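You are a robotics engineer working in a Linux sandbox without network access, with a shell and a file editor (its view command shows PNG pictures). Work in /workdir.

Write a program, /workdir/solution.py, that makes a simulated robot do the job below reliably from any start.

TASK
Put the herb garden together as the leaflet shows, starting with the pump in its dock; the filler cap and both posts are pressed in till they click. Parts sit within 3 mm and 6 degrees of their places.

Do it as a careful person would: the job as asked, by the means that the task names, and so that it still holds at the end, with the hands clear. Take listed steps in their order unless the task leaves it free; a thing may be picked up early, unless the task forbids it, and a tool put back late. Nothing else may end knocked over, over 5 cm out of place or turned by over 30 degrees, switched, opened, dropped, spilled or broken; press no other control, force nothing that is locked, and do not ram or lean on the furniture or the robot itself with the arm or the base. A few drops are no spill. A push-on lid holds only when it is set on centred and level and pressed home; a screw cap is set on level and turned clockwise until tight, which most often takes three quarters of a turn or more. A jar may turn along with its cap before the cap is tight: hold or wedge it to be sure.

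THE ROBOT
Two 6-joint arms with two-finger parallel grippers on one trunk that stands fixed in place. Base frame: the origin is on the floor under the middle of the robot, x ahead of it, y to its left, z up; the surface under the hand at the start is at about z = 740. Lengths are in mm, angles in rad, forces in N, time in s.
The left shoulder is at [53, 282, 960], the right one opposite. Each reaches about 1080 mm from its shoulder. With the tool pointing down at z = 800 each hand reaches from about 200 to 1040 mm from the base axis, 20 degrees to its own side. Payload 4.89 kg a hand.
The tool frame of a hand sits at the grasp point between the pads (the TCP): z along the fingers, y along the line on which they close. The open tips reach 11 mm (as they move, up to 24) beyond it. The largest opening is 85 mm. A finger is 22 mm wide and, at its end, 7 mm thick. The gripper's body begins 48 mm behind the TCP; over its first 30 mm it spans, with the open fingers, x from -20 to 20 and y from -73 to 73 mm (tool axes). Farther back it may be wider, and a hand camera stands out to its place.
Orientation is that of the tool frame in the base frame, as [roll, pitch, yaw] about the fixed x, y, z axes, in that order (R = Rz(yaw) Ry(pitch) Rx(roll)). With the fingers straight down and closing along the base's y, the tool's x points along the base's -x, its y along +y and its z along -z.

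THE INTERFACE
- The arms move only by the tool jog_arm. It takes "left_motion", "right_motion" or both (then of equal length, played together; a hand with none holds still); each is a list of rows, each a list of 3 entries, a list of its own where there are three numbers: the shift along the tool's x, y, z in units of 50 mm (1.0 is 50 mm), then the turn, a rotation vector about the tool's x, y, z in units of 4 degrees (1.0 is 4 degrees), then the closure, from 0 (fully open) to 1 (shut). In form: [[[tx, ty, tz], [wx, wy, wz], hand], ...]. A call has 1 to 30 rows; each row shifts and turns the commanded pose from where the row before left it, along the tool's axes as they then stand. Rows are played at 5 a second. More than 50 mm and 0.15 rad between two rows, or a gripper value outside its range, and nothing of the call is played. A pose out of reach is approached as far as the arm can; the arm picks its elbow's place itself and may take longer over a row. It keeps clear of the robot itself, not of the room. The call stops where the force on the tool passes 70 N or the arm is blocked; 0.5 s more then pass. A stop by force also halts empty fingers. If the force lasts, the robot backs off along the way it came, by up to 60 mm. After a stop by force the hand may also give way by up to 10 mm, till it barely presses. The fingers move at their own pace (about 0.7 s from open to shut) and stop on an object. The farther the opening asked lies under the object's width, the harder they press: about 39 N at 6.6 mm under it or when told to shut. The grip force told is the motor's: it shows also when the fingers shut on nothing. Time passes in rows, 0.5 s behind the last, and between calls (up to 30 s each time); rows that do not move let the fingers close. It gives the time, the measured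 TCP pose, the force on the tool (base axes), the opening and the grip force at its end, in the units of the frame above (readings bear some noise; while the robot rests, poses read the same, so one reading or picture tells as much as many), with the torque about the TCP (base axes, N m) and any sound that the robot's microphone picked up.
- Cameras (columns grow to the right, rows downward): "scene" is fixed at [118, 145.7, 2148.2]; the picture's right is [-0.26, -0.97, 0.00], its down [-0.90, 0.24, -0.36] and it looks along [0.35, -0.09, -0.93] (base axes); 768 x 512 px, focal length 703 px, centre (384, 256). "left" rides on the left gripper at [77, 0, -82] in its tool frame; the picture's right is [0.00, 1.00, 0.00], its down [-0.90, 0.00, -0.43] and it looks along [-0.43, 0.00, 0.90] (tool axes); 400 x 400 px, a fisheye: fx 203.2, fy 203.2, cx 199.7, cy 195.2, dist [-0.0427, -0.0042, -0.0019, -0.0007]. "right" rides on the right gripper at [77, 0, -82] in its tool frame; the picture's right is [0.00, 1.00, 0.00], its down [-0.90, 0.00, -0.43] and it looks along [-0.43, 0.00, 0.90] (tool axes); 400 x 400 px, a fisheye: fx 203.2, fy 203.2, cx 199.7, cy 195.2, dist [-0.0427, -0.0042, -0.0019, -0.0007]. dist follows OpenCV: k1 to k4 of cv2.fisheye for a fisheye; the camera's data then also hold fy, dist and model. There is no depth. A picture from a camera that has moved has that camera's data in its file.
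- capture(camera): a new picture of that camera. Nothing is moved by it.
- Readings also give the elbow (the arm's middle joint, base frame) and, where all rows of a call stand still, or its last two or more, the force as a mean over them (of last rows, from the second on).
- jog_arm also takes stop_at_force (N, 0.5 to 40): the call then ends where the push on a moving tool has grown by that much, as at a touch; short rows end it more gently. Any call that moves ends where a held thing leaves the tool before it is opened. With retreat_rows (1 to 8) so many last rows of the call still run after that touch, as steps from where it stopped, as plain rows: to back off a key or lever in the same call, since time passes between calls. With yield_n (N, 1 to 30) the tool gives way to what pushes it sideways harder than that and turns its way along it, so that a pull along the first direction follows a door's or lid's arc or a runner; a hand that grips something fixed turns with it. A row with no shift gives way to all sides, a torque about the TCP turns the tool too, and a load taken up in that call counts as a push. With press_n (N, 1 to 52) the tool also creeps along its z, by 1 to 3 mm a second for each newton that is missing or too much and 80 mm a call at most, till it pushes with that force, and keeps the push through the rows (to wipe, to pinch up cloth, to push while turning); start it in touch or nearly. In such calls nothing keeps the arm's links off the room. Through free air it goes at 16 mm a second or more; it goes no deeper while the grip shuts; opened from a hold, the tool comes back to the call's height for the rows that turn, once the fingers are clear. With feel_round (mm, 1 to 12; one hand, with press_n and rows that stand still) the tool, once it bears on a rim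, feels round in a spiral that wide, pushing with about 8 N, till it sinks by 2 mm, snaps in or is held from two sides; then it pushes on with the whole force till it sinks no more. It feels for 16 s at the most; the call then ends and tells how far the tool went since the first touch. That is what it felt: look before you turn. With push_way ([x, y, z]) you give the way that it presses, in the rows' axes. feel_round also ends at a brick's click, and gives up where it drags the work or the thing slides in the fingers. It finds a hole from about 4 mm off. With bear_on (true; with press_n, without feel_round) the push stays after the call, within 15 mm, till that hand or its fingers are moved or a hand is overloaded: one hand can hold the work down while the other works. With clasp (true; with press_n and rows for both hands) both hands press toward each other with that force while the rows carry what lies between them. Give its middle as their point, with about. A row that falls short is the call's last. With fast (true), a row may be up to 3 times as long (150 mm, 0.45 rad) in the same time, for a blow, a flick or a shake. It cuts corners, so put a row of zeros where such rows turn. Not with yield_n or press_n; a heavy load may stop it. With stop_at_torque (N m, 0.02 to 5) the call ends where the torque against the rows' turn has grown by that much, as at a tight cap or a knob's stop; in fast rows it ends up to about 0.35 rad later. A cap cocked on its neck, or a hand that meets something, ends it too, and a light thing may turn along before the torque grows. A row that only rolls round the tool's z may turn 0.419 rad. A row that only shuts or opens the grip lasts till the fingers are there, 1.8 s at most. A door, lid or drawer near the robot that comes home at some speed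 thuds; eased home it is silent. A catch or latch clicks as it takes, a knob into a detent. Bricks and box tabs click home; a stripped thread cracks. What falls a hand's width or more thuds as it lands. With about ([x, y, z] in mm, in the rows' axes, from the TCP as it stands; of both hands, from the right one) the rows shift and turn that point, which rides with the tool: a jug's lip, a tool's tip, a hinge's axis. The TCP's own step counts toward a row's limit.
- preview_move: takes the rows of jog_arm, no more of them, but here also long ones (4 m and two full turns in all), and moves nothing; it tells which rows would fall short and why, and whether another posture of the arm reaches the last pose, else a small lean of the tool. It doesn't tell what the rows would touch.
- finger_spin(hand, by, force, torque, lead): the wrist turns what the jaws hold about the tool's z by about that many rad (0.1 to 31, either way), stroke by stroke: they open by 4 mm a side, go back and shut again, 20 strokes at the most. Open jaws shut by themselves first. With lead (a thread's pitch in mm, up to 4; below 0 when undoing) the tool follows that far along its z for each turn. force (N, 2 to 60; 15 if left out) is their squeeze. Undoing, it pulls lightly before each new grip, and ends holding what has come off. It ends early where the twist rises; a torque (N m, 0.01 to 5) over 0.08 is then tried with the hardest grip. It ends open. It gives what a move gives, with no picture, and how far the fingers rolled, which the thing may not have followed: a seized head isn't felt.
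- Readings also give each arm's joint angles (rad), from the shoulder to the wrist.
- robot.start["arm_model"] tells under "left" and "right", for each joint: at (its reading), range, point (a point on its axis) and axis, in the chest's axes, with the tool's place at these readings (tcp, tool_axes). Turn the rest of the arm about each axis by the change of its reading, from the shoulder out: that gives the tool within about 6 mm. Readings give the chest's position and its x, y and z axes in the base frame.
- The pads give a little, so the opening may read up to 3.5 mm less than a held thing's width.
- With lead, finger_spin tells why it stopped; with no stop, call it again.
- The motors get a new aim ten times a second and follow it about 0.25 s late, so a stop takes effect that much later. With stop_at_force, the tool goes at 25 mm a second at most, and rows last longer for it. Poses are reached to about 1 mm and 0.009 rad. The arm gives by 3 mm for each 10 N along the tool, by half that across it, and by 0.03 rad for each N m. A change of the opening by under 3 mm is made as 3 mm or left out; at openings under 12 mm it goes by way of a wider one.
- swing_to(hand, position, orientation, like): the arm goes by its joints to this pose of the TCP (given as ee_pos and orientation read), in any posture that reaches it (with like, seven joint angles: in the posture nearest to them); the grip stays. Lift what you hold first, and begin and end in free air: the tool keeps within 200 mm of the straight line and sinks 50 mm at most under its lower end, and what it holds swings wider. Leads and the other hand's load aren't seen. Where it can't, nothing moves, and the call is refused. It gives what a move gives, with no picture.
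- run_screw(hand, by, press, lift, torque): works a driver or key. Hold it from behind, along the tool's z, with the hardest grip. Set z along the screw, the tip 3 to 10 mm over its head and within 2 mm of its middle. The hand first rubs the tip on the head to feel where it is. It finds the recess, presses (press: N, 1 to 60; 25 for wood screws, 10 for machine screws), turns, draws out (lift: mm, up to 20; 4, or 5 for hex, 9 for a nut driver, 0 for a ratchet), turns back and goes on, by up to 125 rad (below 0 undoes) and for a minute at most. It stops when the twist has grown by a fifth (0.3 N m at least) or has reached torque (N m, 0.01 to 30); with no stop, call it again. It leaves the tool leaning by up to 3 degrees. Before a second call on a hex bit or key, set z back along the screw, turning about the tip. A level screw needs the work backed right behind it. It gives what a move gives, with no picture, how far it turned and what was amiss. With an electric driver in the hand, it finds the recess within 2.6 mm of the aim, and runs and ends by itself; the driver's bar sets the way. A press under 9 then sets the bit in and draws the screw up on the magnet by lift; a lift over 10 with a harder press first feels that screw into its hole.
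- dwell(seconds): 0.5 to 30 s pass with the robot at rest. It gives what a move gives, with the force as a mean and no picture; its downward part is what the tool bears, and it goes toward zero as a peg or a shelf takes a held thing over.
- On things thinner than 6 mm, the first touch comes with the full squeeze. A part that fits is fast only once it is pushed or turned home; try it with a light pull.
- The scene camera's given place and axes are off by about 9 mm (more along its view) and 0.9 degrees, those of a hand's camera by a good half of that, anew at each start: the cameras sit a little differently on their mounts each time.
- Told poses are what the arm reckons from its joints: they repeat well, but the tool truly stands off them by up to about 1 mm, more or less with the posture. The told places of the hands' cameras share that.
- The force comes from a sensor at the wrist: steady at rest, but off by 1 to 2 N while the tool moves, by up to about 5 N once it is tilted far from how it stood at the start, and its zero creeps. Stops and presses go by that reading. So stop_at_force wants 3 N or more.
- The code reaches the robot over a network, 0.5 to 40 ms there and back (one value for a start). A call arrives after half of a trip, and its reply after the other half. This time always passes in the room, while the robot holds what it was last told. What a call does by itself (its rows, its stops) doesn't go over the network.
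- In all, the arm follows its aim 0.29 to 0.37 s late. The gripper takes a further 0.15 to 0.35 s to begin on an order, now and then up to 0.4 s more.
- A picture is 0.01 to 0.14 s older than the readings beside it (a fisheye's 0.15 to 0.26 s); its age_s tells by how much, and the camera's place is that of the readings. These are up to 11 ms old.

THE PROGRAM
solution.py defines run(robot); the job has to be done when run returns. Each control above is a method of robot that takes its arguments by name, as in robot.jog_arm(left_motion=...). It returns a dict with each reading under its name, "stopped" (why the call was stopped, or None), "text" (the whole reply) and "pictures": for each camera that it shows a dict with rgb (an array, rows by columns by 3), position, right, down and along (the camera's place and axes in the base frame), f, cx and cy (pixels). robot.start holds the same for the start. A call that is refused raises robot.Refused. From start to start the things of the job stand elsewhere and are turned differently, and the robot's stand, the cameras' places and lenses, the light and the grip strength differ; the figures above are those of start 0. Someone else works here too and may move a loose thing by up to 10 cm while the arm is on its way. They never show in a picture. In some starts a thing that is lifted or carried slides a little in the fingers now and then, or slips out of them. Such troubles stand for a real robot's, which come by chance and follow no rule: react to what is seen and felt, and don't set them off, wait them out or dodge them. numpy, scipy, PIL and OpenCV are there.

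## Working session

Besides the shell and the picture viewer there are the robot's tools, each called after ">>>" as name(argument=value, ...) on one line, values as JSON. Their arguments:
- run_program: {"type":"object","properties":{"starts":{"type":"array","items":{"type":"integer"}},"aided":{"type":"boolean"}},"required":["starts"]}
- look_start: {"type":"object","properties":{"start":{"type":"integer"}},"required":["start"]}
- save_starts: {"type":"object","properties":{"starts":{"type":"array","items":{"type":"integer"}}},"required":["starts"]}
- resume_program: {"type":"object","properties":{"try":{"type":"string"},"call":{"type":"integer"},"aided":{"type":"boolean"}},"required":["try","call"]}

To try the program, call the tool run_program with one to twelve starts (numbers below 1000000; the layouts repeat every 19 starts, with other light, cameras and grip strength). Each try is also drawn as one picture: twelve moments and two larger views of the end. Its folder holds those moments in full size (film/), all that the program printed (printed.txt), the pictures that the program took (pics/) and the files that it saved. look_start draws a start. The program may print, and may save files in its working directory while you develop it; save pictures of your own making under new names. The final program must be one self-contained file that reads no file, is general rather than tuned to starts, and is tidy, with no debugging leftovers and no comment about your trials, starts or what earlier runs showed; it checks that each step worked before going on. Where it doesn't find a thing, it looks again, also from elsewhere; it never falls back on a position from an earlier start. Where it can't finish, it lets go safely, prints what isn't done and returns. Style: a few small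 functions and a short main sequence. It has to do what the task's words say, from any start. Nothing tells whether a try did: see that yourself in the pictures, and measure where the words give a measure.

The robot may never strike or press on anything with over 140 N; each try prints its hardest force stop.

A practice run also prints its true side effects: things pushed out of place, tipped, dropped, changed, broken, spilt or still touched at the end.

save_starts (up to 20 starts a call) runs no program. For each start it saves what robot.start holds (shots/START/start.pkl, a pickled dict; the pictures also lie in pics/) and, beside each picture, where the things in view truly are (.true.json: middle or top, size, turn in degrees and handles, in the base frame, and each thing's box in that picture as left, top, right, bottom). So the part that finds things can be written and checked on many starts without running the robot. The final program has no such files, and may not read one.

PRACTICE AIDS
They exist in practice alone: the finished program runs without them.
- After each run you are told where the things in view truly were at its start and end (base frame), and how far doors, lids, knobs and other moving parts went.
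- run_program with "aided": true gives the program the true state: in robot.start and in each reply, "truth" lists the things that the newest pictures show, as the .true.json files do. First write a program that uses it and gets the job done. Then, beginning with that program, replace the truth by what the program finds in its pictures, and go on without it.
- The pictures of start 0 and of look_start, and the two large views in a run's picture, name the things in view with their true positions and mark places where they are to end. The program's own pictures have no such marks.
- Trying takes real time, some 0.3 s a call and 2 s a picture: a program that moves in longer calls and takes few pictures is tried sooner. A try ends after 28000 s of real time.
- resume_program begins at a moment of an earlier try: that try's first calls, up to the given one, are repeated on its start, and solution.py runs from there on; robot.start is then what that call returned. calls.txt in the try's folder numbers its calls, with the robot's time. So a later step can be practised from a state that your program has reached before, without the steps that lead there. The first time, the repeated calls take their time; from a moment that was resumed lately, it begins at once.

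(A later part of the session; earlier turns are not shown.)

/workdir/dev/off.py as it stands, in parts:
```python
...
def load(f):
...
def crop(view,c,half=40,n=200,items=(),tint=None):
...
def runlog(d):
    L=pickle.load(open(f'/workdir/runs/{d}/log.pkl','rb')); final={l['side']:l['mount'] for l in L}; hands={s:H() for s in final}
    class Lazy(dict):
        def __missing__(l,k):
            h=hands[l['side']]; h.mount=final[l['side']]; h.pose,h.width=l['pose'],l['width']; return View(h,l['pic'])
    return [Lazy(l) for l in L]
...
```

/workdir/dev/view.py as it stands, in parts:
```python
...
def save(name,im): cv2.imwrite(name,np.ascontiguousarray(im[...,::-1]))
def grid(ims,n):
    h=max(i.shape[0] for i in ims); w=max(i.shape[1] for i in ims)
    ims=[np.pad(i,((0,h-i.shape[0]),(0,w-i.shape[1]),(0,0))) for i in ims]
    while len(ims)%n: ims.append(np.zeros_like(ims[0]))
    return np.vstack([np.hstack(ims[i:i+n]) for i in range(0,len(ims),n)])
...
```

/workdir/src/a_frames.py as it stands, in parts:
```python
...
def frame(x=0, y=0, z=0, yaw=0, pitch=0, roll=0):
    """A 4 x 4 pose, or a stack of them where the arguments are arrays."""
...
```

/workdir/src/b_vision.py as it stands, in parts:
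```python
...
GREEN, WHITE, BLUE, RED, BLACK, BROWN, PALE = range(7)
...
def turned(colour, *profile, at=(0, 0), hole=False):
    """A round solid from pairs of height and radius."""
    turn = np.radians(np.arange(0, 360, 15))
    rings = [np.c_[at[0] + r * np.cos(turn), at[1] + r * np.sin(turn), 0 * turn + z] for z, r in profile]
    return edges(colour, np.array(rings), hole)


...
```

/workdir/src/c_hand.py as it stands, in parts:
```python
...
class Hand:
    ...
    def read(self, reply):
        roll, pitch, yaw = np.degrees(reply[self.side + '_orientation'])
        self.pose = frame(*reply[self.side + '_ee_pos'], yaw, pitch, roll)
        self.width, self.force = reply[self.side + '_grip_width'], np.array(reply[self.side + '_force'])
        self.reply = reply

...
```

```bash
cd /workdir && ls runs | tail -20; ls runs/010_start0; grep "INSTALL\|CONFIRM\|put/creep\|press\|take/grip\|CALIB\|TROUB" runs/010_start0/trace.txt | cut -c1-260 | head -120
```

```text
007_start0
007_start11
007_start13
007_start14
007_start16
007_start3
007_start4
007_start9
008_start19
008_start21
008_start22
008_start23
008_start25
008_start26
008_start27
008_start31
008_start34
008_start37
009_start0
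010_start0
calls.txt
film
film.png
log.pkl
pics
printed.txt
solution.py
trace.txt
CALIBRATE left [5.4, -1.11, -1.43, -0.02, -0.19, -0.13] [702.08, 249.03, 744.0, 2.36, -0.0, 0.0] true-est [-0.1 -0.   0. ] tilt 0 yaw 0.6
CALIBRATE right [-1.92, -2.7, -0.7, 0.03, -0.16, -0.75] [744.87, -13.52, 740.0, -90.2, -0.0, 0.0] -
CONFIRM pump [564.4 415.  744.    2.1] m0.84 true-est [0.6 0.  0. ] tilt 0 yaw 0.9
CONFIRM pump [564.7 415.8 744.    2.3] m0.83 true-est [ 0.3 -0.8  0. ] tilt 0 yaw 0.7
  #39 t90 l install/take/grip n1 [563.9 413.4 793.7  92.1 -10.   -0.1] w40.0 F[0.2 0.  0.4]   
  #45 t102 l install/put/creep n5 [ 756.8 -138.2  796.9  -90.5   -9.9   -0. ] w40.0 F[ 0.5 -0.6  0.6] HELD true-est [-0.8  0.6 -0.2] tilt 0 yaw 0.5 STOP stopped in row 4 (left hand): the force on the tool changed by as much as was asked; the c 
INSTALL pump believed-goal [0.9 0.  0.2] goal: true-est [0.1 0.5 0. ] tilt 0 yaw 0.3 base [745.5 -13.5 740.  -90.3]
CONFIRM deck [702.2 248.8 744.    2.3] m0.88 true-est [-0.2  0.2  0. ] tilt 0 yaw 0.7
CONFIRM deck [702.4 248.7 744.    2.4] m0.87 true-est [-0.4  0.3  0. ] tilt 0 yaw 0.6
  #55 t116 l install/take/grip n1 [702.9 222.5 784.4   2.4  -0.2  -0.1] w11.8 F[0.1 0.  1. ]   
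  #60 t125 l install/put/creep n4 [719.1 -12.7 840.3 -90.2  -0.2   0.1] w11.8 F[-0.2 -0.2 -1.6] HELD true-est [-0.1 -0.6  0.1] tilt 0 yaw 0.2 STOP stopped in row 3 (left hand): the force on the tool changed by as much as was asked; the c 
INSTALL deck believed-goal [-0.3  0.1  0.9] goal: true-est [-0.5 -0.5  1. ] tilt 0 yaw 0.3 base [745.5 -13.5 740.  -90.3]
CALIBRATE right [-1.72, -2.67, -0.93, -0.32, -0.06, -0.82] [745.54, -14.17, 799.94, -90.08, -0.06, 0.09] true-est [-0.5  0.1  0.1] tilt 0 yaw 0.1
CONFIRM basket [ 571.7 -219.2  744.     0. ] m0.81 true-est [-0.7 -0.8  0.2] tilt 0
CONFIRM basket [ 571.4 -219.6  744.     0. ] m0.87 true-est [-0.4 -0.4  0.2] tilt 0
  #79 t160 r install/take/grip n1 [ 569.8 -219.8  807.9   10.    -9.9    0.2] w36.6 F[0.3 0.2 0.5]   
  #84 t169 r install/put/creep n7 [766.1  69.4 840.9  39.9 -10.   -0.4] w36.6 F[ 0.6 -0.3  0.7] HELD true-est [-0.5 -0.2  0.2] tilt 0 STOP stopped in row 6 (right hand): the force on the tool changed by as much as was asked; the  
INSTALL basket believed-goal [0.  0.  0.1] goal: true-est [-0.6 -0.1  0.4] tilt 0 base [745.5 -13.9 799.9 -90. ]
CONFIRM basket [ 679.6 -250.6  744.     0. ] m0.75 true-est [ 0.4 -0.4  0.2] tilt 0
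CONFIRM basket [ 679.6 -250.6  744.     0. ] m0.80 true-est [ 0.4 -0.4  0.2] tilt 0
  #94 t182 r install/take/grip n1 [ 679.9 -250.3  805.9   -0.     0.1    0.1] w38.1 F[-0.2 -1.   1.1]   
  #99 t191 r install/put/creep n7 [767.3  13.8 838.9  59.9  -0.1  -0.1] w36.3 F[ 0.  -0.6  1.2] HELD true-est [-0.3  0.4  0.3] tilt 0 STOP stopped in row 7 (right hand): the force on the tool changed by as much as was asked; the  
INSTALL basket believed-goal [ 0.6 -0.   0.1] goal: true-est [0.3 0.3 0.3] tilt 0 base [744.7 -14.3 799.9 -90. ]
CONFIRM basket [ 753.1 -269.9  744.     0. ] m0.80 true-est [-0.1 -0.1  0.2] tilt 0
CONFIRM basket [ 753.  -270.2  744.     0. ] m0.84 true-est [0.  0.2 0.2] tilt 0
  #109 t204 r install/take/grip n1 [ 753.3 -269.8  805.7    0.1    0.3   -0.2] w38.1 F[ 0.4 -0.3  0.5]   
  #114 t213 r install/put/creep n7 [767.6 -42.2 838.9  50.   -0.   -0.1] w38.1 F[-0.2 -0.6  1.8] HELD true-est [-0.6  0.3  0.1] tilt 0 STOP stopped in row 6 (right hand): the force on the tool changed by as much as was asked; the  
INSTALL basket believed-goal [ 0.8 -0.4  0.2] goal: true-est [ 1.1 -0.1  0.2] tilt 0 base [744.8 -13.9 799.9 -89.9]
CONFIRM basket [ 818.3 -232.3  744.     0. ] m0.73 true-est [-0.3 -0.7  0.2] tilt 0
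CONFIRM basket [ 818.4 -232.4  744.     0. ] m0.70 true-est [-0.4 -0.6  0.2] tilt 0
  #124 t226 r install/take/grip n1 [ 818.  -232.6  806.1  -20.1   -0.1   -0. ] w36.6 F[ 0.5 -1.1  0.4]   
  #129 t236 r install/put/creep n7 [767.3 -98.5 839.   59.9  -0.2  -0.3] w36.6 F[ 0.  -0.5  1.4] HELD true-est [-0.7 -0.7  0.3] tilt 0 STOP stopped in row 6 (right hand): the force on the tool changed by as much as was asked; the  
INSTALL basket believed-goal [ 0.8 -0.1 -0.2] goal: true-est [ 0.  -0.8  0.2] tilt 0 base [745.1 -14.1 799.9 -90.1]
CONFIRM pellet [ 597.4 -336.5  744.     0. ] m0.93 true-est [-0.4  0.5  0. ] tilt 0
CONFIRM pellet [ 599.2 -336.   744.     0. ] m0.88 true-est [-2.2  0.   0. ] tilt 0
  #140 t251 r install/take/grip n1 [ 597.  -335.5  813.5  -10.4  -10.1    0.3] w26.3 F[ 0.3 -0.6  0.1]   
  #145 t260 r install/put/creep n8 [766.2  68.  849.7  49.8 -10.2   0.1] w26.3 F[-0.3  0.   1.6] HELD true-est [-1.6 -1.8 -0.2] tilt 1 STOP stopped in row 7 (right hand): the force on the tool changed by as much as was asked; the  
INSTALL pellet believed-goal [ 0.2 -0.2  0.3] goal: true-est [-1.4 -2.1  0.1] tilt 0 base [745.4 -13.9 799.9 -90. ]
CONFIRM pellet [ 677.5 -339.2  744.     0. ] m0.95 true-est [-0.5  0.2  0. ] tilt 0
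CONFIRM pellet [ 677.3 -338.4  744.     0. ] m0.88 true-est [-0.3 -0.6  0. ] tilt 0
  #156 t275 r install/take/grip n1 [ 677.4 -338.5  811.5  -10.2   -0.3   -0.3] w26.6 F[ 0.1 -0.7  1.2]   
  #161 t284 r install/put/creep n8 [767.1  13.5 848.4  60.2  -0.4   0.1] w26.6 F[-0.2 -0.7  2.3] HELD true-est [-0.  -0.5  0.1] tilt 0 STOP stopped in row 7 (right hand): the force on the tool changed by as much as was asked; the  
INSTALL pellet believed-goal [-0.1 -0.2  1. ] goal: true-est [-0.  -0.8  0.1] tilt 0 base [745.1 -14.2 799.9 -90. ]
CONFIRM pellet [ 727.5 -351.3  744.     0. ] m0.94 true-est [-0.5  0.3  0. ] tilt 0
CONFIRM pellet [ 727.9 -351.6  744.     0. ] m0.89 true-est [-0.9  0.6  0. ] tilt 0
  #171 t297 r install/take/grip n1 [ 727.8 -350.9  812.1  -10.1   -0.     0.1] w26.3 F[-0.3 -0.9  1.1]   
  #176 t306 r install/put/creep n8 [767.1 -42.2 848.5  50.2   0.1  -0.3] w26.3 F[-0.2 -0.8  1.6] HELD true-est [-0.3 -0.7  0.6] tilt 1 STOP stopped in row 7 (right hand): the force on the tool changed by as much as was asked; the  
INSTALL pellet believed-goal [ 0.3 -0.1  0.4] goal: true-est [-0.1 -0.7 -0. ] tilt 0 base [745.1 -14.3 799.9 -89.9]
CONFIRM pellet [ 841.9 -372.2  744.     0. ] m0.78 true-est [-0.9  0.2  0. ] tilt 0
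CONFIRM pellet [ 841.9 -372.6  744.     0. ] m0.76 true-est [-0.9  0.6  0. ] tilt 0
  #186 t319 r install/take/grip n1 [ 839.6 -371.6  813.2  -20.4  -10.1    0.2] w26.6 F[-0.2 -0.7  1.1]   
  #191 t328 r install/put/creep n8 [765.7 -99.  850.   60.  -10.   -0.3] w26.6 F[0.1 0.1 2.1] HELD true-est [-1.1 -1.   0.2] tilt 1 STOP stopped in row 7 (right hand): the force on the tool changed by as much as was asked; the  
INSTALL pellet believed-goal [0.2 0.5 0.7] goal: true-est [ 0.1 -0.4 -0.1] tilt 0 base [744.7 -13.6 799.9 -89.9]
CONFIRM dome [ 594.1 -425.1  744.     0. ] m0.92 true-est [-0.1  1.1 -0.5] tilt 0
CONFIRM dome [ 594.7 -425.3  744.     0. ] m0.84 true-est [-0.7  1.3 -0.5] tilt 0
  #201 t345 r install/take/grip n1 [ 593.4 -423.7  777.9  -70.   -10.     0.1] w42.2 F[-1.2 -0.8  2.8]   
  #206 t355 r install/put/creep n6 [765.6  71.9 858.4  60.3  -9.8  -0.2] w42.2 F[-0.1  0.5  1.7] HELD true-est [-0.6 -1.5  0. ] tilt 0 STOP stopped in row 3 (right hand): the force on the tool changed by as much as was asked; the  
  #207 t362 r install/put/press n2 [768.2  71.1 848.6  60.2 -10.    0.2] w45.5 F[ 0.4 -0.1  0.8] HELD true-est [-1.1 -1.8  0.8] tilt 0 STOP stopped in row 2 (right hand): it sank and bears again, or is held from two sides; the com 
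INSTALL dome believed-goal [ 2.1 -0.5  0.8] goal: true-est [ 1.1 -2.3  1.6] tilt 0 base [745.3 -10.8 799.9 -89.8]
CONFIRM dome [ 674.8 -427.6  744.     0. ] m0.94 true-est [-0.8  0.6 -0.5] tilt 0
CONFIRM dome [ 674.4 -427.6  744.     0. ] m0.81 true-est [-0.4  0.6 -0.5] tilt 0
  #217 t377 r install/take/grip n1 [ 672.  -425.   778.4  -39.9  -20.    -0.1] w42.2 F[ 0.  -0.3 -0.2]   
  #222 t387 r install/put/creep n6 [765.5  15.8 858.8  60.1 -20.2  -0.2] w42.2 F[0.8 1.  1.7] HELD true-est [-0.3 -0.9  0.1] tilt 0 STOP stopped in row 4 (right hand): the force on the tool changed by as much as was asked; the  
  #223 t404 r install/put/press n2 [763.   13.5 858.3  58.4 -20.4  -1. ] w42.2 F[ 7.3 -1.8  8.1] HELD true-est [-1.2 -0.5 -0.4] tilt 4  
INSTALL dome believed-goal [-1.5 -2.5 10. ] goal: true-est [-1.9 -4.9  1.6] tilt 0 base [745.1  -9.2 799.9 -89.7]
CONFIRM dome [ 754.4 -430.8  744.     0. ] m0.92 true-est [-0.4  1.8 -0.5] tilt 0
CONFIRM dome [ 754.9 -430.7  744.     0. ] m0.84 true-est [-0.9  1.7 -0.5] tilt 0
  #233 t420 r install/take/grip n1 [ 752.4 -427.8  778.8  -49.8  -19.9   -0.2] w41.1 F[-0.7 -0.4 -0.4]   
  #238 t430 r install/put/creep n6 [766.9 -39.6 859.4 100.3 -19.9  -0.4] w41.1 F[0.4 0.3 2. ] HELD true-est [ 0.7 -2.2 -0.1] tilt 0 STOP stopped in row 4 (right hand): the force on the tool changed by as much as was asked; the  
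  #239 t447 r install/put/press n2 [768.  -45.6 858.2  98.8 -20.8   0.1] w41.1 F[-3.1  3.   8.1] HELD true-est [ 0.7 -2.5  0. ] tilt 2  
INSTALL dome believed-goal [ 1.7 -5.7  9.5] goal: true-est [  5.5 -15.4   5.5] tilt 20 base [743.5  -7.7 799.9 -89.8]
CONFIRM dome [ 838.3 -450.2  744.     0. ] m0.88 true-est [-67.3 399.2  75.5] tilt 20
CONFIRM dome [ 836.3 -450.4  744.     0. ] m0.88 true-est [ 0.7  2.4 -0.5] tilt 0
  #250 t466 r install/take/grip n1 [ 834.5 -446.9  778.1  -70.1  -20.2   -0.2] w41.1 F[-0.8 -0.4  2.9]   
  #255 t477 r install/put/creep n6 [767.4 -99.5 857.4 100.1 -20.3  -0. ] w41.1 F[0.5 0.2 2.1] HELD true-est [ 0.3 -2.4  0.2] tilt 0 STOP stopped in row 4 (right hand): the force on the tool changed by as much as was asked; the  
  #256 t483 r install/put/press n2 [768.  -97.4 849.1 100.1 -20.2  -0.1] w44.4 F[0.1 0.1 2.3] HELD true-est [ 0.6 -2.5  0.5] tilt 0 STOP stopped in row 2 (right hand): it sank and bears again, or is held from two sides; the com 
INSTALL dome believed-goal [1.2 2.9 0.9] goal: true-est [1.9 0.4 1.4] tilt 0 base [744.  -12.4 799.9 -89.9]
CONFIRM filler cap [636.1 417.2 744.    0. ] m0.75 -
CONFIRM filler cap [636.2 417.2 744.    0. ] m0.71 -
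  #267 t502 l install/take/grip n1 [635.  414.8 783.3  69.9  -9.8  -0.1] w17.8 F[ 0.8  1.1 -0.3]   
  #272 t510 l install/put/creep n4 [ 706.2 -112.3  850.4   -0.2   -9.7    0.3] w17.8 F[-1.3  1.2 -0.3] HELD - STOP stopped in row 2 (left hand): the force on the tool changed by as much as was asked; the c 
  #273 t517 l install/put/press n2 [ 708.5 -112.5  845.1    0.2  -10.9   -0.3] w17.8 F[-1.2  1.   0.5] HELD - STOP stopped in row 2 (left hand): it sank and bears again, or is held from two sides; the comm 
INSTALL filler cap believed-goal [ 2.8 -0.6  0.9] goal: - base [745.4 -12.3 799.9 -90.2]
CONFIRM float stick [703.5 421.1 744.    0. ] m0.51 true-est [ 0.5 -0.1 -0.5] tilt 0
CONFIRM float stick [702.2 420.9 744.    0. ] m0.53 true-est [ 1.8  0.1 -0.5] tilt 0
  #284 t532 l install/take/grip n1 [702.2 420.9 828.4   0.   -0.2  -0.1] w14.1 F[ 0.6  0.7 -0.7]   
  #289 t540 l install/put/creep n8 [708.1  89.4 895.7  -9.5  -0.1   0. ] w14.1 F[0.6 0.3 0.4] HELD true-est [ 2.  -1.4  0.2] tilt 0 STOP stopped in row 2 (left hand): the force on the tool changed by as much as was asked; the c 
  #290 t555 l install/put/press n2 [697.3  84.7 852.4  -9.4  -1.1   0.2] w14.1 F[8.6 2.  6.1] HELD true-est [ 2.  -0.7  0.5] tilt 1  
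INSTALL float stick believed-goal [-9.4 -4.   2.2] goal: true-est [-7.9 -4.9  1.7] tilt 0 base [745.1 -10.7 799.9 -89.4]
CONFIRM post [766.2 423.8 744.    0. ] m0.65 -
CONFIRM post [764.8 423.2 744.    0. ] m0.61 -
  #301 t570 l install/take/grip n1 [760.2 422.1 895.3  10.1 -20.4  -0.1] w15.5 F[ 0.6  0.5 -0.1]   
  #306 t579 l install/put/creep n5 [ 765.5 -140.3  965.5  -38.2  -20.5    0.1] w15.5 F[0.  0.7 0.3] HELD - STOP stopped in row 4 (left hand): the force on the tool changed by as much as was asked; the c 
  #307 t596 l install/put/press n2 [ 766.1 -140.7  964.5  -39.   -20.4   -0. ] w15.5 F[-0.4  0.7  6. ] HELD -  
INSTALL post believed-goal [-0.4 -0.1  1.1] goal: - base [743.8 -10.4 799.9 -88.1]
CONFIRM post [829.1 427.  744.    0. ] m0.79 -
CONFIRM post [829.2 426.7 744.    0. ] m0.65 -
  #317 t612 l install/take/grip n1 [829.5 426.7 894.3  10.3   0.1   0.2] w15.5 F[ 0.4  0.7 -0.7]   
  #322 t619 l install/put/creep n5 [756.6 124.1 964.8  -7.7  -0.1   0. ] w15.5 F[0.7 0.7 0.1] HELD - STOP stopped in row 4 (left hand): the force on the tool changed by as much as was asked; the c 
  #323 t637 l install/put/press n2 [757.5 123.6 963.4  -8.1   0.2   0.2] w15.5 F[-0.5  0.7  7.1] HELD -  
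INSTALL post believed-goal [0.6 0.  1.3] goal: - base [740.1 -10.6 799.9 -87.6]
CONFIRM light bar [697.2 367.8 744.    2.5] m0.96 true-est [-0.2 -0.8  0. ] tilt 0 yaw 0.5
CONFIRM light bar [695.7 367.6 744.    2.4] m0.95 true-est [ 1.3 -0.6  0. ] tilt 0 yaw 0.6
  #333 t650 l install/take/grip n1 [694.6 367.9 771.8   2.3  -9.9  -0. ] w40.0 F[0.3 0.2 1.6]   
  #338 t660 l install/put/creep n5 [762.4  -8.4 992.2 -87.4  -9.9   0.3] w40.0 F[0.5 0.6 0.3] HELD true-est [ 0.5 -1.5 -0.4] tilt 0 yaw 0.4 STOP stopped in row 4 (left hand): the force on the tool changed by as much as was asked; the c 
INSTALL light bar believed-goal [ 0.7 -0.   0.4] goal: true-est [ 1.1 -1.5  0. ] tilt 0 yaw 0.4 base [740.2 -10.7 799.9 -87.4]
```

View /workdir/start0/pics/000_scene.png

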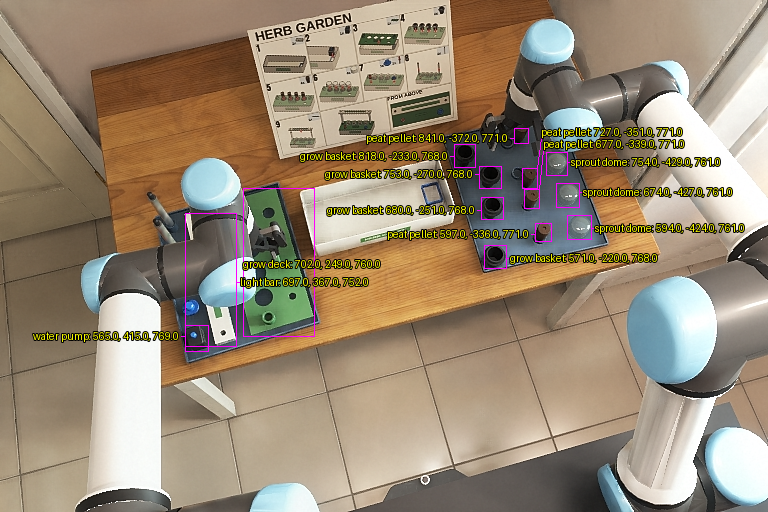

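```bash
cd /workdir && cat dev/view.py && cat > dev/u1.py <<'E'
exec(open('/workdir/dev/off.py').read())
L=runlog('010_start0')
for i,l in enumerate(L): print(i,l['call'],l['name'],l['side'],l['held'][0] if l['held'] else '',end=' | ')
E
python dev/u1.py; head -5 runs/010_start0/calls.txt | cut -c1-300; sed -n 272,275p runs/010_start0/calls.txt | cut -c1-400
```

```text
import numpy as np, cv2, pickle, json
def project(pic,P):
    P=np.asarray(P,float); d=P-np.asarray(pic['position'])
    x=d@np.asarray(pic['right']); y=d@np.asarray(pic['down']); z=d@np.asarray(pic['along'])
    if 'dist' not in pic: return np.stack([pic['cx']+pic['f']*x/z,pic['cy']+pic['f']*y/z],-1)
    r=np.hypot(x,y)+1e-9; t=np.arctan2(r,z); k=pic['dist']
    td=t*(1+k[0]*t**2+k[1]*t**4+k[2]*t**6+k[3]*t**8)
    return np.stack([pic['cx']+pic['f']*td*x/r,pic['cy']+pic['fy']*td*y/r],-1)
def plane(pic,o,u,v,nu,nv,s):
    a=(np.arange(nu)-nu/2+.5)*s; b=(np.arange(nv)-nv/2+.5)*s
    P=np.array(o,float)+a[None,:,None]*np.array(u,float)+b[:,None,None]*np.array(v,float)
    m=project(pic,P).astype(np.float32)
    return cv2.remap(pic['rgb'],m[...,0],m[...,1],cv2.INTER_CUBIC)
def save(name,im): cv2.imwrite(name,np.ascontiguousarray(im[...,::-1]))
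def grid(ims,n):
    h=max(i.shape[0] for i in ims); w=max(i.shape[1] for i in ims)
    ims=[np.pad(i,((0,h-i.shape[0]),(0,w-i.shape[1]),(0,0))) for i in ims]
    while len(ims)%n: ims.append(np.zeros_like(ims[0]))
    return np.vstack([np.hstack(ims[i:i+n]) for i in range(0,len(ims),n)])
def up(im,k): return cv2.resize(im,None,fx=k,fy=k,interpolation=cv2.INTER_CUBIC)
0 3 run/run/find_bases left  | 1 5 find_bases/calibrate/look_from left  | 2 7 find_bases/calibrate/look_from left  | 3 9 find_bases/calibrate/look_from left  | 4 11 find_bases/calibrate/look_from left  | 5 13 find_bases/survey/look_from left  | 6 15 find_bases/survey/look_from left  | 7 17 find_bases/survey/look_from left  | 8 20 find_bases/calibrate/look_from right  | 9 22 find_bases/calibrate/look_from right  | 10 24 find_bases/calibrate/look_from right  | 11 26 find_bases/calibrate/look_from right  | 12 28 find_bases/survey/look_from right  | 13 30 find_bases/survey/look_from right  | 14 32 find_bases/survey/look_from right  | 15 35 run/install/take left  | 16 38 run/install/take left  | 17 43 run/install/put left pump | 18 48 run/install/put left  | 19 51 run/install/take left  | 20 54 run/install/take left  | 21 58 run/install/put left deck | 22 63 run/install/put left  | 23 67 run/calibrate/look_from right  | 24 69 run/calibrate/look_from right  | 25 71 run/calibrate/look_from right  | 26 73 run/calibrate/look_from right  | 27 75 run/install/take right  | 28 78 run/install/take right  | 29 82 run/install/put right basket | 30 87 run/install/put right  | 31 90 run/install/take right  | 32 93 run/install/take right  | 33 97 run/install/put right basket | 34 102 run/install/put right  | 35 105 run/install/take right  | 36 108 run/install/take right  | 37 112 run/install/put right basket | 38 117 run/install/put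 right  | 39 120 run/install/take right  | 40 123 run/install/take right  | 41 127 run/install/put right basket | 42 132 run/install/put right  | 43 135 run/install/take right  | 44 138 run/install/take right  | 45 143 run/install/put right pellet | 46 148 run/install/put right  | 47 151 run/install/take right  | 48 154 run/install/take right  | 49 159 run/install/put right pellet | 50 164 run/install/put right  | 51 167 run/install/take right  | 52 170 run/install/take right  | 53 174 run/install/put right pellet | 54 179 run/install/put right  | 55 182 run/install/take right  | 56 185 run/install/take right  | 57 189 run/install/put right pellet | 58 194 run/install/put right  | 59 197 run/install/take right  | 60 200 run/install/take right  | 61 204 run/install/put right dome | 62 210 run/install/put right  | 63 213 run/install/take right  | 64 216 run/install/take right  | 65 220 run/install/put right dome | 66 226 run/install/put right  | 67 229 run/install/take right  | 68 232 run/install/take right  | 69 236 run/install/put right dome | 70 242 run/install/put right  | 71 245 run/install/take right  | 72 248 run/install/take right  | 73 253 run/install/put right dome | 74 259 run/install/put right  | 75 263 run/install/take left  | 76 266 run/install/take left  | 77 270 run/install/put left filler cap | 78 276 run/install/put left  | 79 279 run/install/take left  | 80 282 run/install/take left  | 81 287 run/install/put left float stick | 82 293 run/install/put left  | 83 296 run/install/take left  | 84 299 run/install/take left  | 85 304 run/install/put left post | 86 310 run/install/put left  | 87 313 run/install/take left  | 88 316 run/install/take left  | 89 320 run/install/put left post | 90 326 run/install/put left  | 91 329 run/install/take left  | 92 332 run/install/take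 left  | 93 336 run/install/put left light bar | 94 341 run/install/put left  | 1 2.9 s jog_arm
2 4.7 s jog_arm
3 4.7 s capture
4 11.5 s jog_arm
5 11.5 s capture
272 510.1 s jog_arm
273 517.3 s jog_arm
274 518.5 s jog_arm
275 520.0 s jog_arm
```

```bash
cd /workdir && cat > dev/u2.py <<'E'
exec(open('/workdir/dev/off.py').read())
L=runlog('010_start0')
ims=[]
for i in (59,60,61,62,67,68,69,70):
    ims.append(L[i]['pic']['rgb'][::-1,::-1])
save('/tmp/a.png',grid(ims,4))
E
python dev/u2.py
```

```text
(no output)
```

View /tmp/a.png

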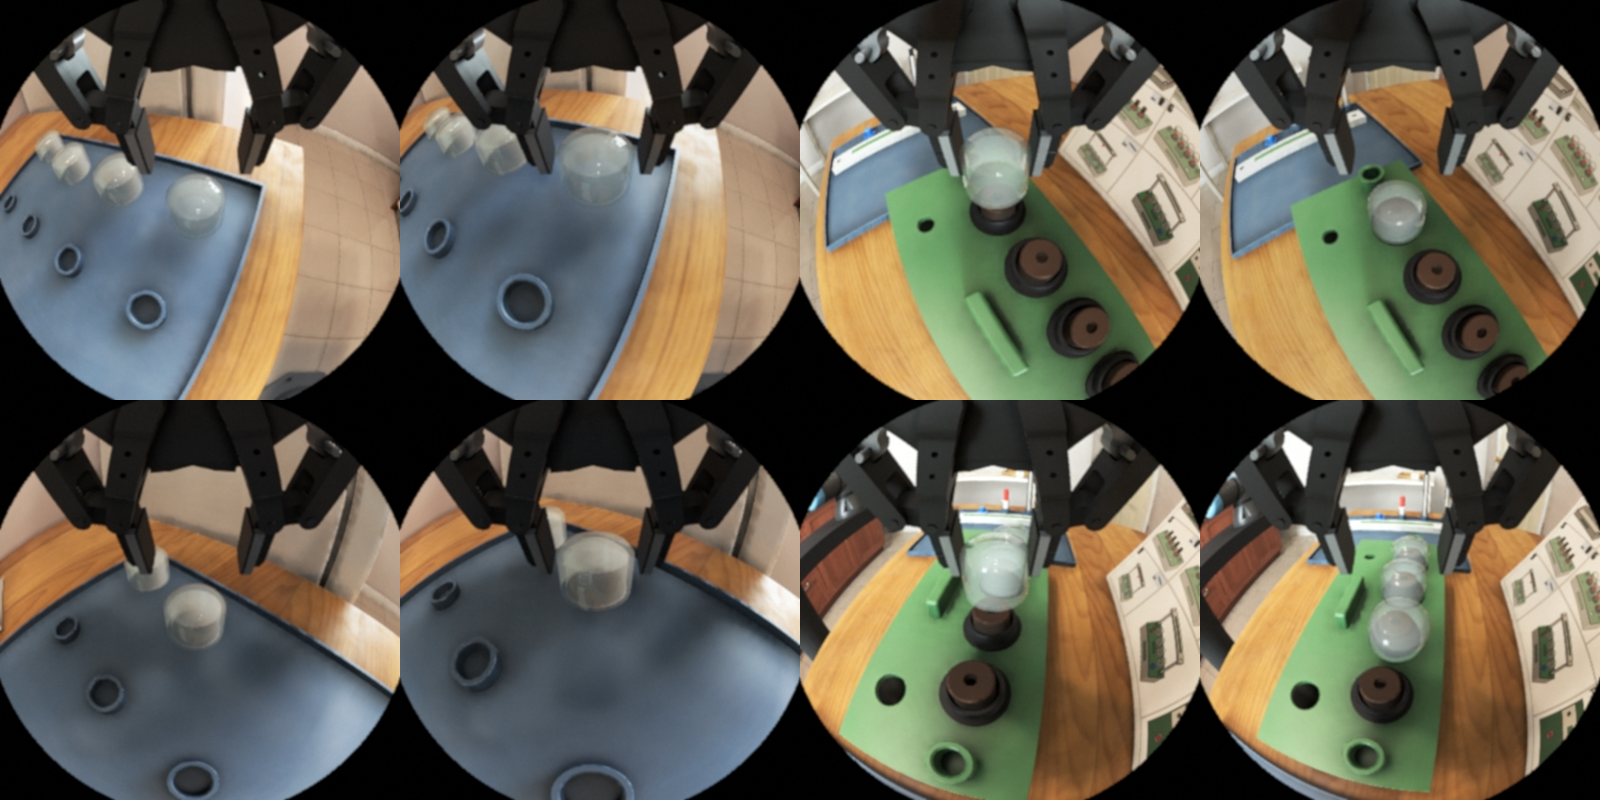

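```bash
cd /workdir && cat > dev/u3.py <<'E'
exec(open('/workdir/dev/off.py').read())
L=runlog('010_start0')
ims=[]
sh=turned(PALE,(0,23),(22,23),(28.7,20),(32.8,13),(35,4))
for i in (59,60,67,68):
    l=L[i]; v=l['view']; tcp=l['pose'][:3,3]
    t=min((t for t in l['truth'] if t['name']=='sprout dome'),key=lambda t:norm(np.array(t['centre'])[:2]-tcp[:2]))
    print(t)
    c=np.array(t['centre']); p=frame(c[0],c[1],744)
    ims.append(crop(v,c,36,400))
    ims.append(crop(v,c,36,400,[(sh,p)],tint=(PALE,1.2,60)))
save('/tmp/a.png',grid(ims,4))
E
python dev/u3.py
```

```text
{'name': 'sprout dome', 'centre': [594.0, -424.0, 761.0], 'size': [46.0, 46.0, 35.0], 'yaw': -92.0, 'tilt': 0, 'foot_top_z': [744.0, 779.0]}
{'name': 'sprout dome', 'centre': [594.0, -424.0, 761.0], 'size': [46.0, 46.0, 35.0], 'yaw': -92.0, 'tilt': 0, 'foot_top_z': [744.0, 779.0]}
{'name': 'sprout dome', 'centre': [754.0, -429.0, 761.0], 'size': [46.0, 46.0, 35.0], 'yaw': -92.0, 'tilt': 0, 'foot_top_z': [744.0, 779.0]}
{'name': 'sprout dome', 'centre': [754.0, -429.0, 761.0], 'size': [46.0, 46.0, 35.0], 'yaw': -92.0, 'tilt': 0, 'foot_top_z': [744.0, 779.0]}
```

View /tmp/a.png

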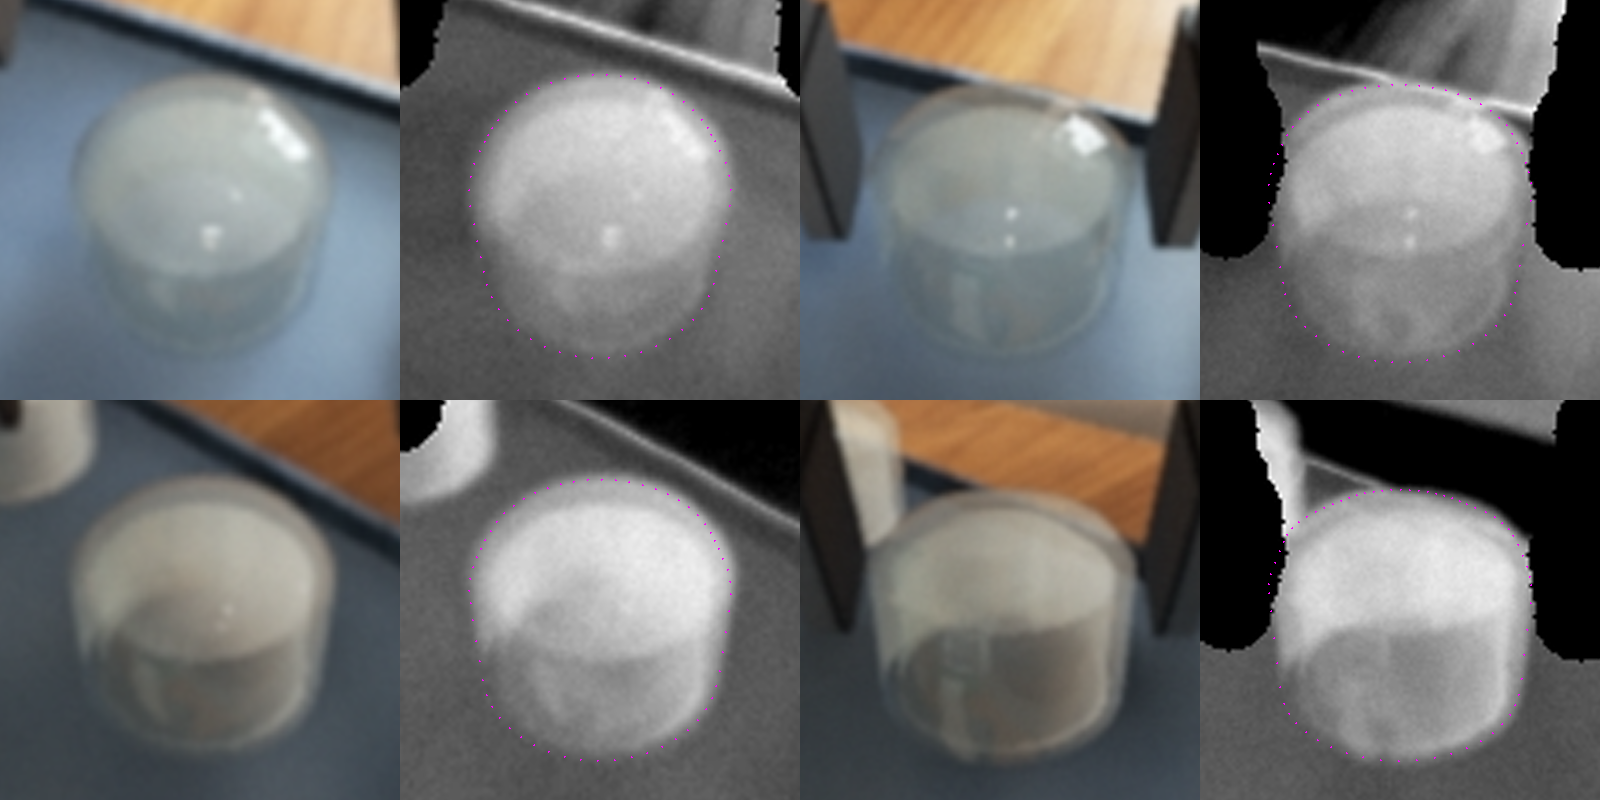

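```bash
cd /workdir && sed -n '/#195 /,/#212 /p' runs/010_start0/trace.txt | cut -c1-170; grep "put/grip" runs/010_start0/trace.txt | awk '{print $(NF-3),$(NF-2)}' | grep -o "w[0-9.]*" | tr '\n' ' '; python - <<'E'
import pickle
s=pickle.load(open('/workdir/shots/0/start.pkl','rb')); print(s.keys())
E
```

```text
  #195 t332 r install/put/move n3 [765.4 -99.  929.9  60.  -10.   -0.3] w37.4 F[ 0.1 -0.4  0.4]   
INSTALL pellet believed-goal [0.2 0.5 0.7] goal: true-est [ 0.1 -0.4 -0.1] tilt 0 base [744.7 -13.6 799.9 -89.9]
  #196 t339 r take/travel/move n24 [ 592.4 -422.7  822.   -70.    -9.8    0.1] w54.0 F[-0.5 -1.   0.2]   
  #197 pic 59
CONFIRM dome [ 594.1 -425.1  744.     0. ] m0.92 true-est [-0.1  1.1 -0.5] tilt 0
  #198 t340 r install/take/move n3 [ 593.3 -423.7  812.4  -70.    -9.8    0.1] w54.0 F[-0.6 -0.5  0.7]   
  #199 t343 r install/take/creep n6 [ 593.4 -423.7  777.5  -70.    -9.8    0.1] w54.0 F[-0.5 -0.9  0.6]   
  #200 pic 60
CONFIRM dome [ 594.7 -425.3  744.     0. ] m0.84 true-est [-0.7  1.3 -0.5] tilt 0
  #201 t345 r install/take/grip n1 [ 593.4 -423.7  777.9  -70.   -10.     0.1] w42.2 F[-1.2 -0.8  2.8]   
  #202 t347 r install/take/move n6 [ 593.6 -423.3  929.7  -70.   -10.     0.1] w42.2 F[-0.7 -0.5  0.4] HELD true-est [-0.3  2.1 -0.3] tilt 0  
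  #203 t352 r put/travel/move n23 [765.8  69.2 883.   60.3  -9.8  -0.2] w42.2 F[0.4 0.1 0.8] HELD true-est [-0.8 -1.8  0.4] tilt 0  
  #204 pic 61
  #205 t353 r install/put/move n3 [765.7  72.2 873.5  60.3  -9.8  -0.2] w42.2 F[-0.1 -0.2  0.9] HELD true-est [-0.7 -1.8 -0.1] tilt 0  
  #206 t355 r install/put/creep n6 [765.6  71.9 858.4  60.3  -9.8  -0.2] w42.2 F[-0.1  0.5  1.7] HELD true-est [-0.6 -1.5  0. ] tilt 0 STOP stopped in row 3 (right hand):
  #207 t362 r install/put/press n2 [768.2  71.1 848.6  60.2 -10.    0.2] w45.5 F[ 0.4 -0.1  0.8] HELD true-est [-1.1 -1.8  0.8] tilt 0 STOP stopped in row 2 (right hand):
  #208 t363 r install/put/grip n1 [768.2  71.1 848.6  60.2 -10.    0.2] w54.4 F[0.2 0.  0.4]   
  #209 t365 r install/put/move n4 [768.4  71.3 898.7  60.2 -10.    0.2] w54.4 F[ 0.2 -0.3  0.2]   
  #210 pic 62
  #211 t366 r install/put/move n3 [765.6  71.7 930.   60.2 -10.1  -0.3] w54.4 F[ 0.4 -0.5  0.5]   
INSTALL dome believed-goal [ 2.1 -0.5  0.8] goal: true-est [ 1.1 -2.3  1.6] tilt 0 base [745.3 -10.8 799.9 -89.8]
  #212 t371 r take/travel/move n20 [ 669.7 -424.4  823.6  -39.9  -20.    -0.1] w54.4 F[-0.3 -0.5 -0.5]   
w22.6 w47.7 w48.1 w37.4 w36.6 w37.4 w54.4 w54.0 w54.0 w54.4 dict_keys(['stopped', 'text', 't', 'left_ee_pos', 'left_orientation', 'left_force', 'left_wrist_torque', 'left_grip_width', 'left_grasp_force', 'left_joint angles', 'left_elbow', 'right_ee_pos', 'right_orientation', 'right_force', 'right_wrist_torque', 'right_grip_width', 'right_grasp_force', 'right_joint angles', 'right_elbow', 'chest position', 'chest axes', 'pictures', 'arm_model'])
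```

```bash
cd /workdir
cat > dev/u2.py <<'E'
exec(open('/workdir/dev/off.py').read())
L=runlog(sys.argv[1])
ims=[]
for i in map(int,sys.argv[2:]):
    im=np.ascontiguousarray(L[i]['pic']['rgb'][::-1,::-1]); cv2.putText(im,str(i),(5,20),0,.6,(255,255,0),2); ims.append(im)
save('/tmp/a.png',grid(ims,min(4,len(ims))))
E
python dev/u2.py 010_start0 17 21 29 45 77 81 85 93
```

```text
(no output)
```

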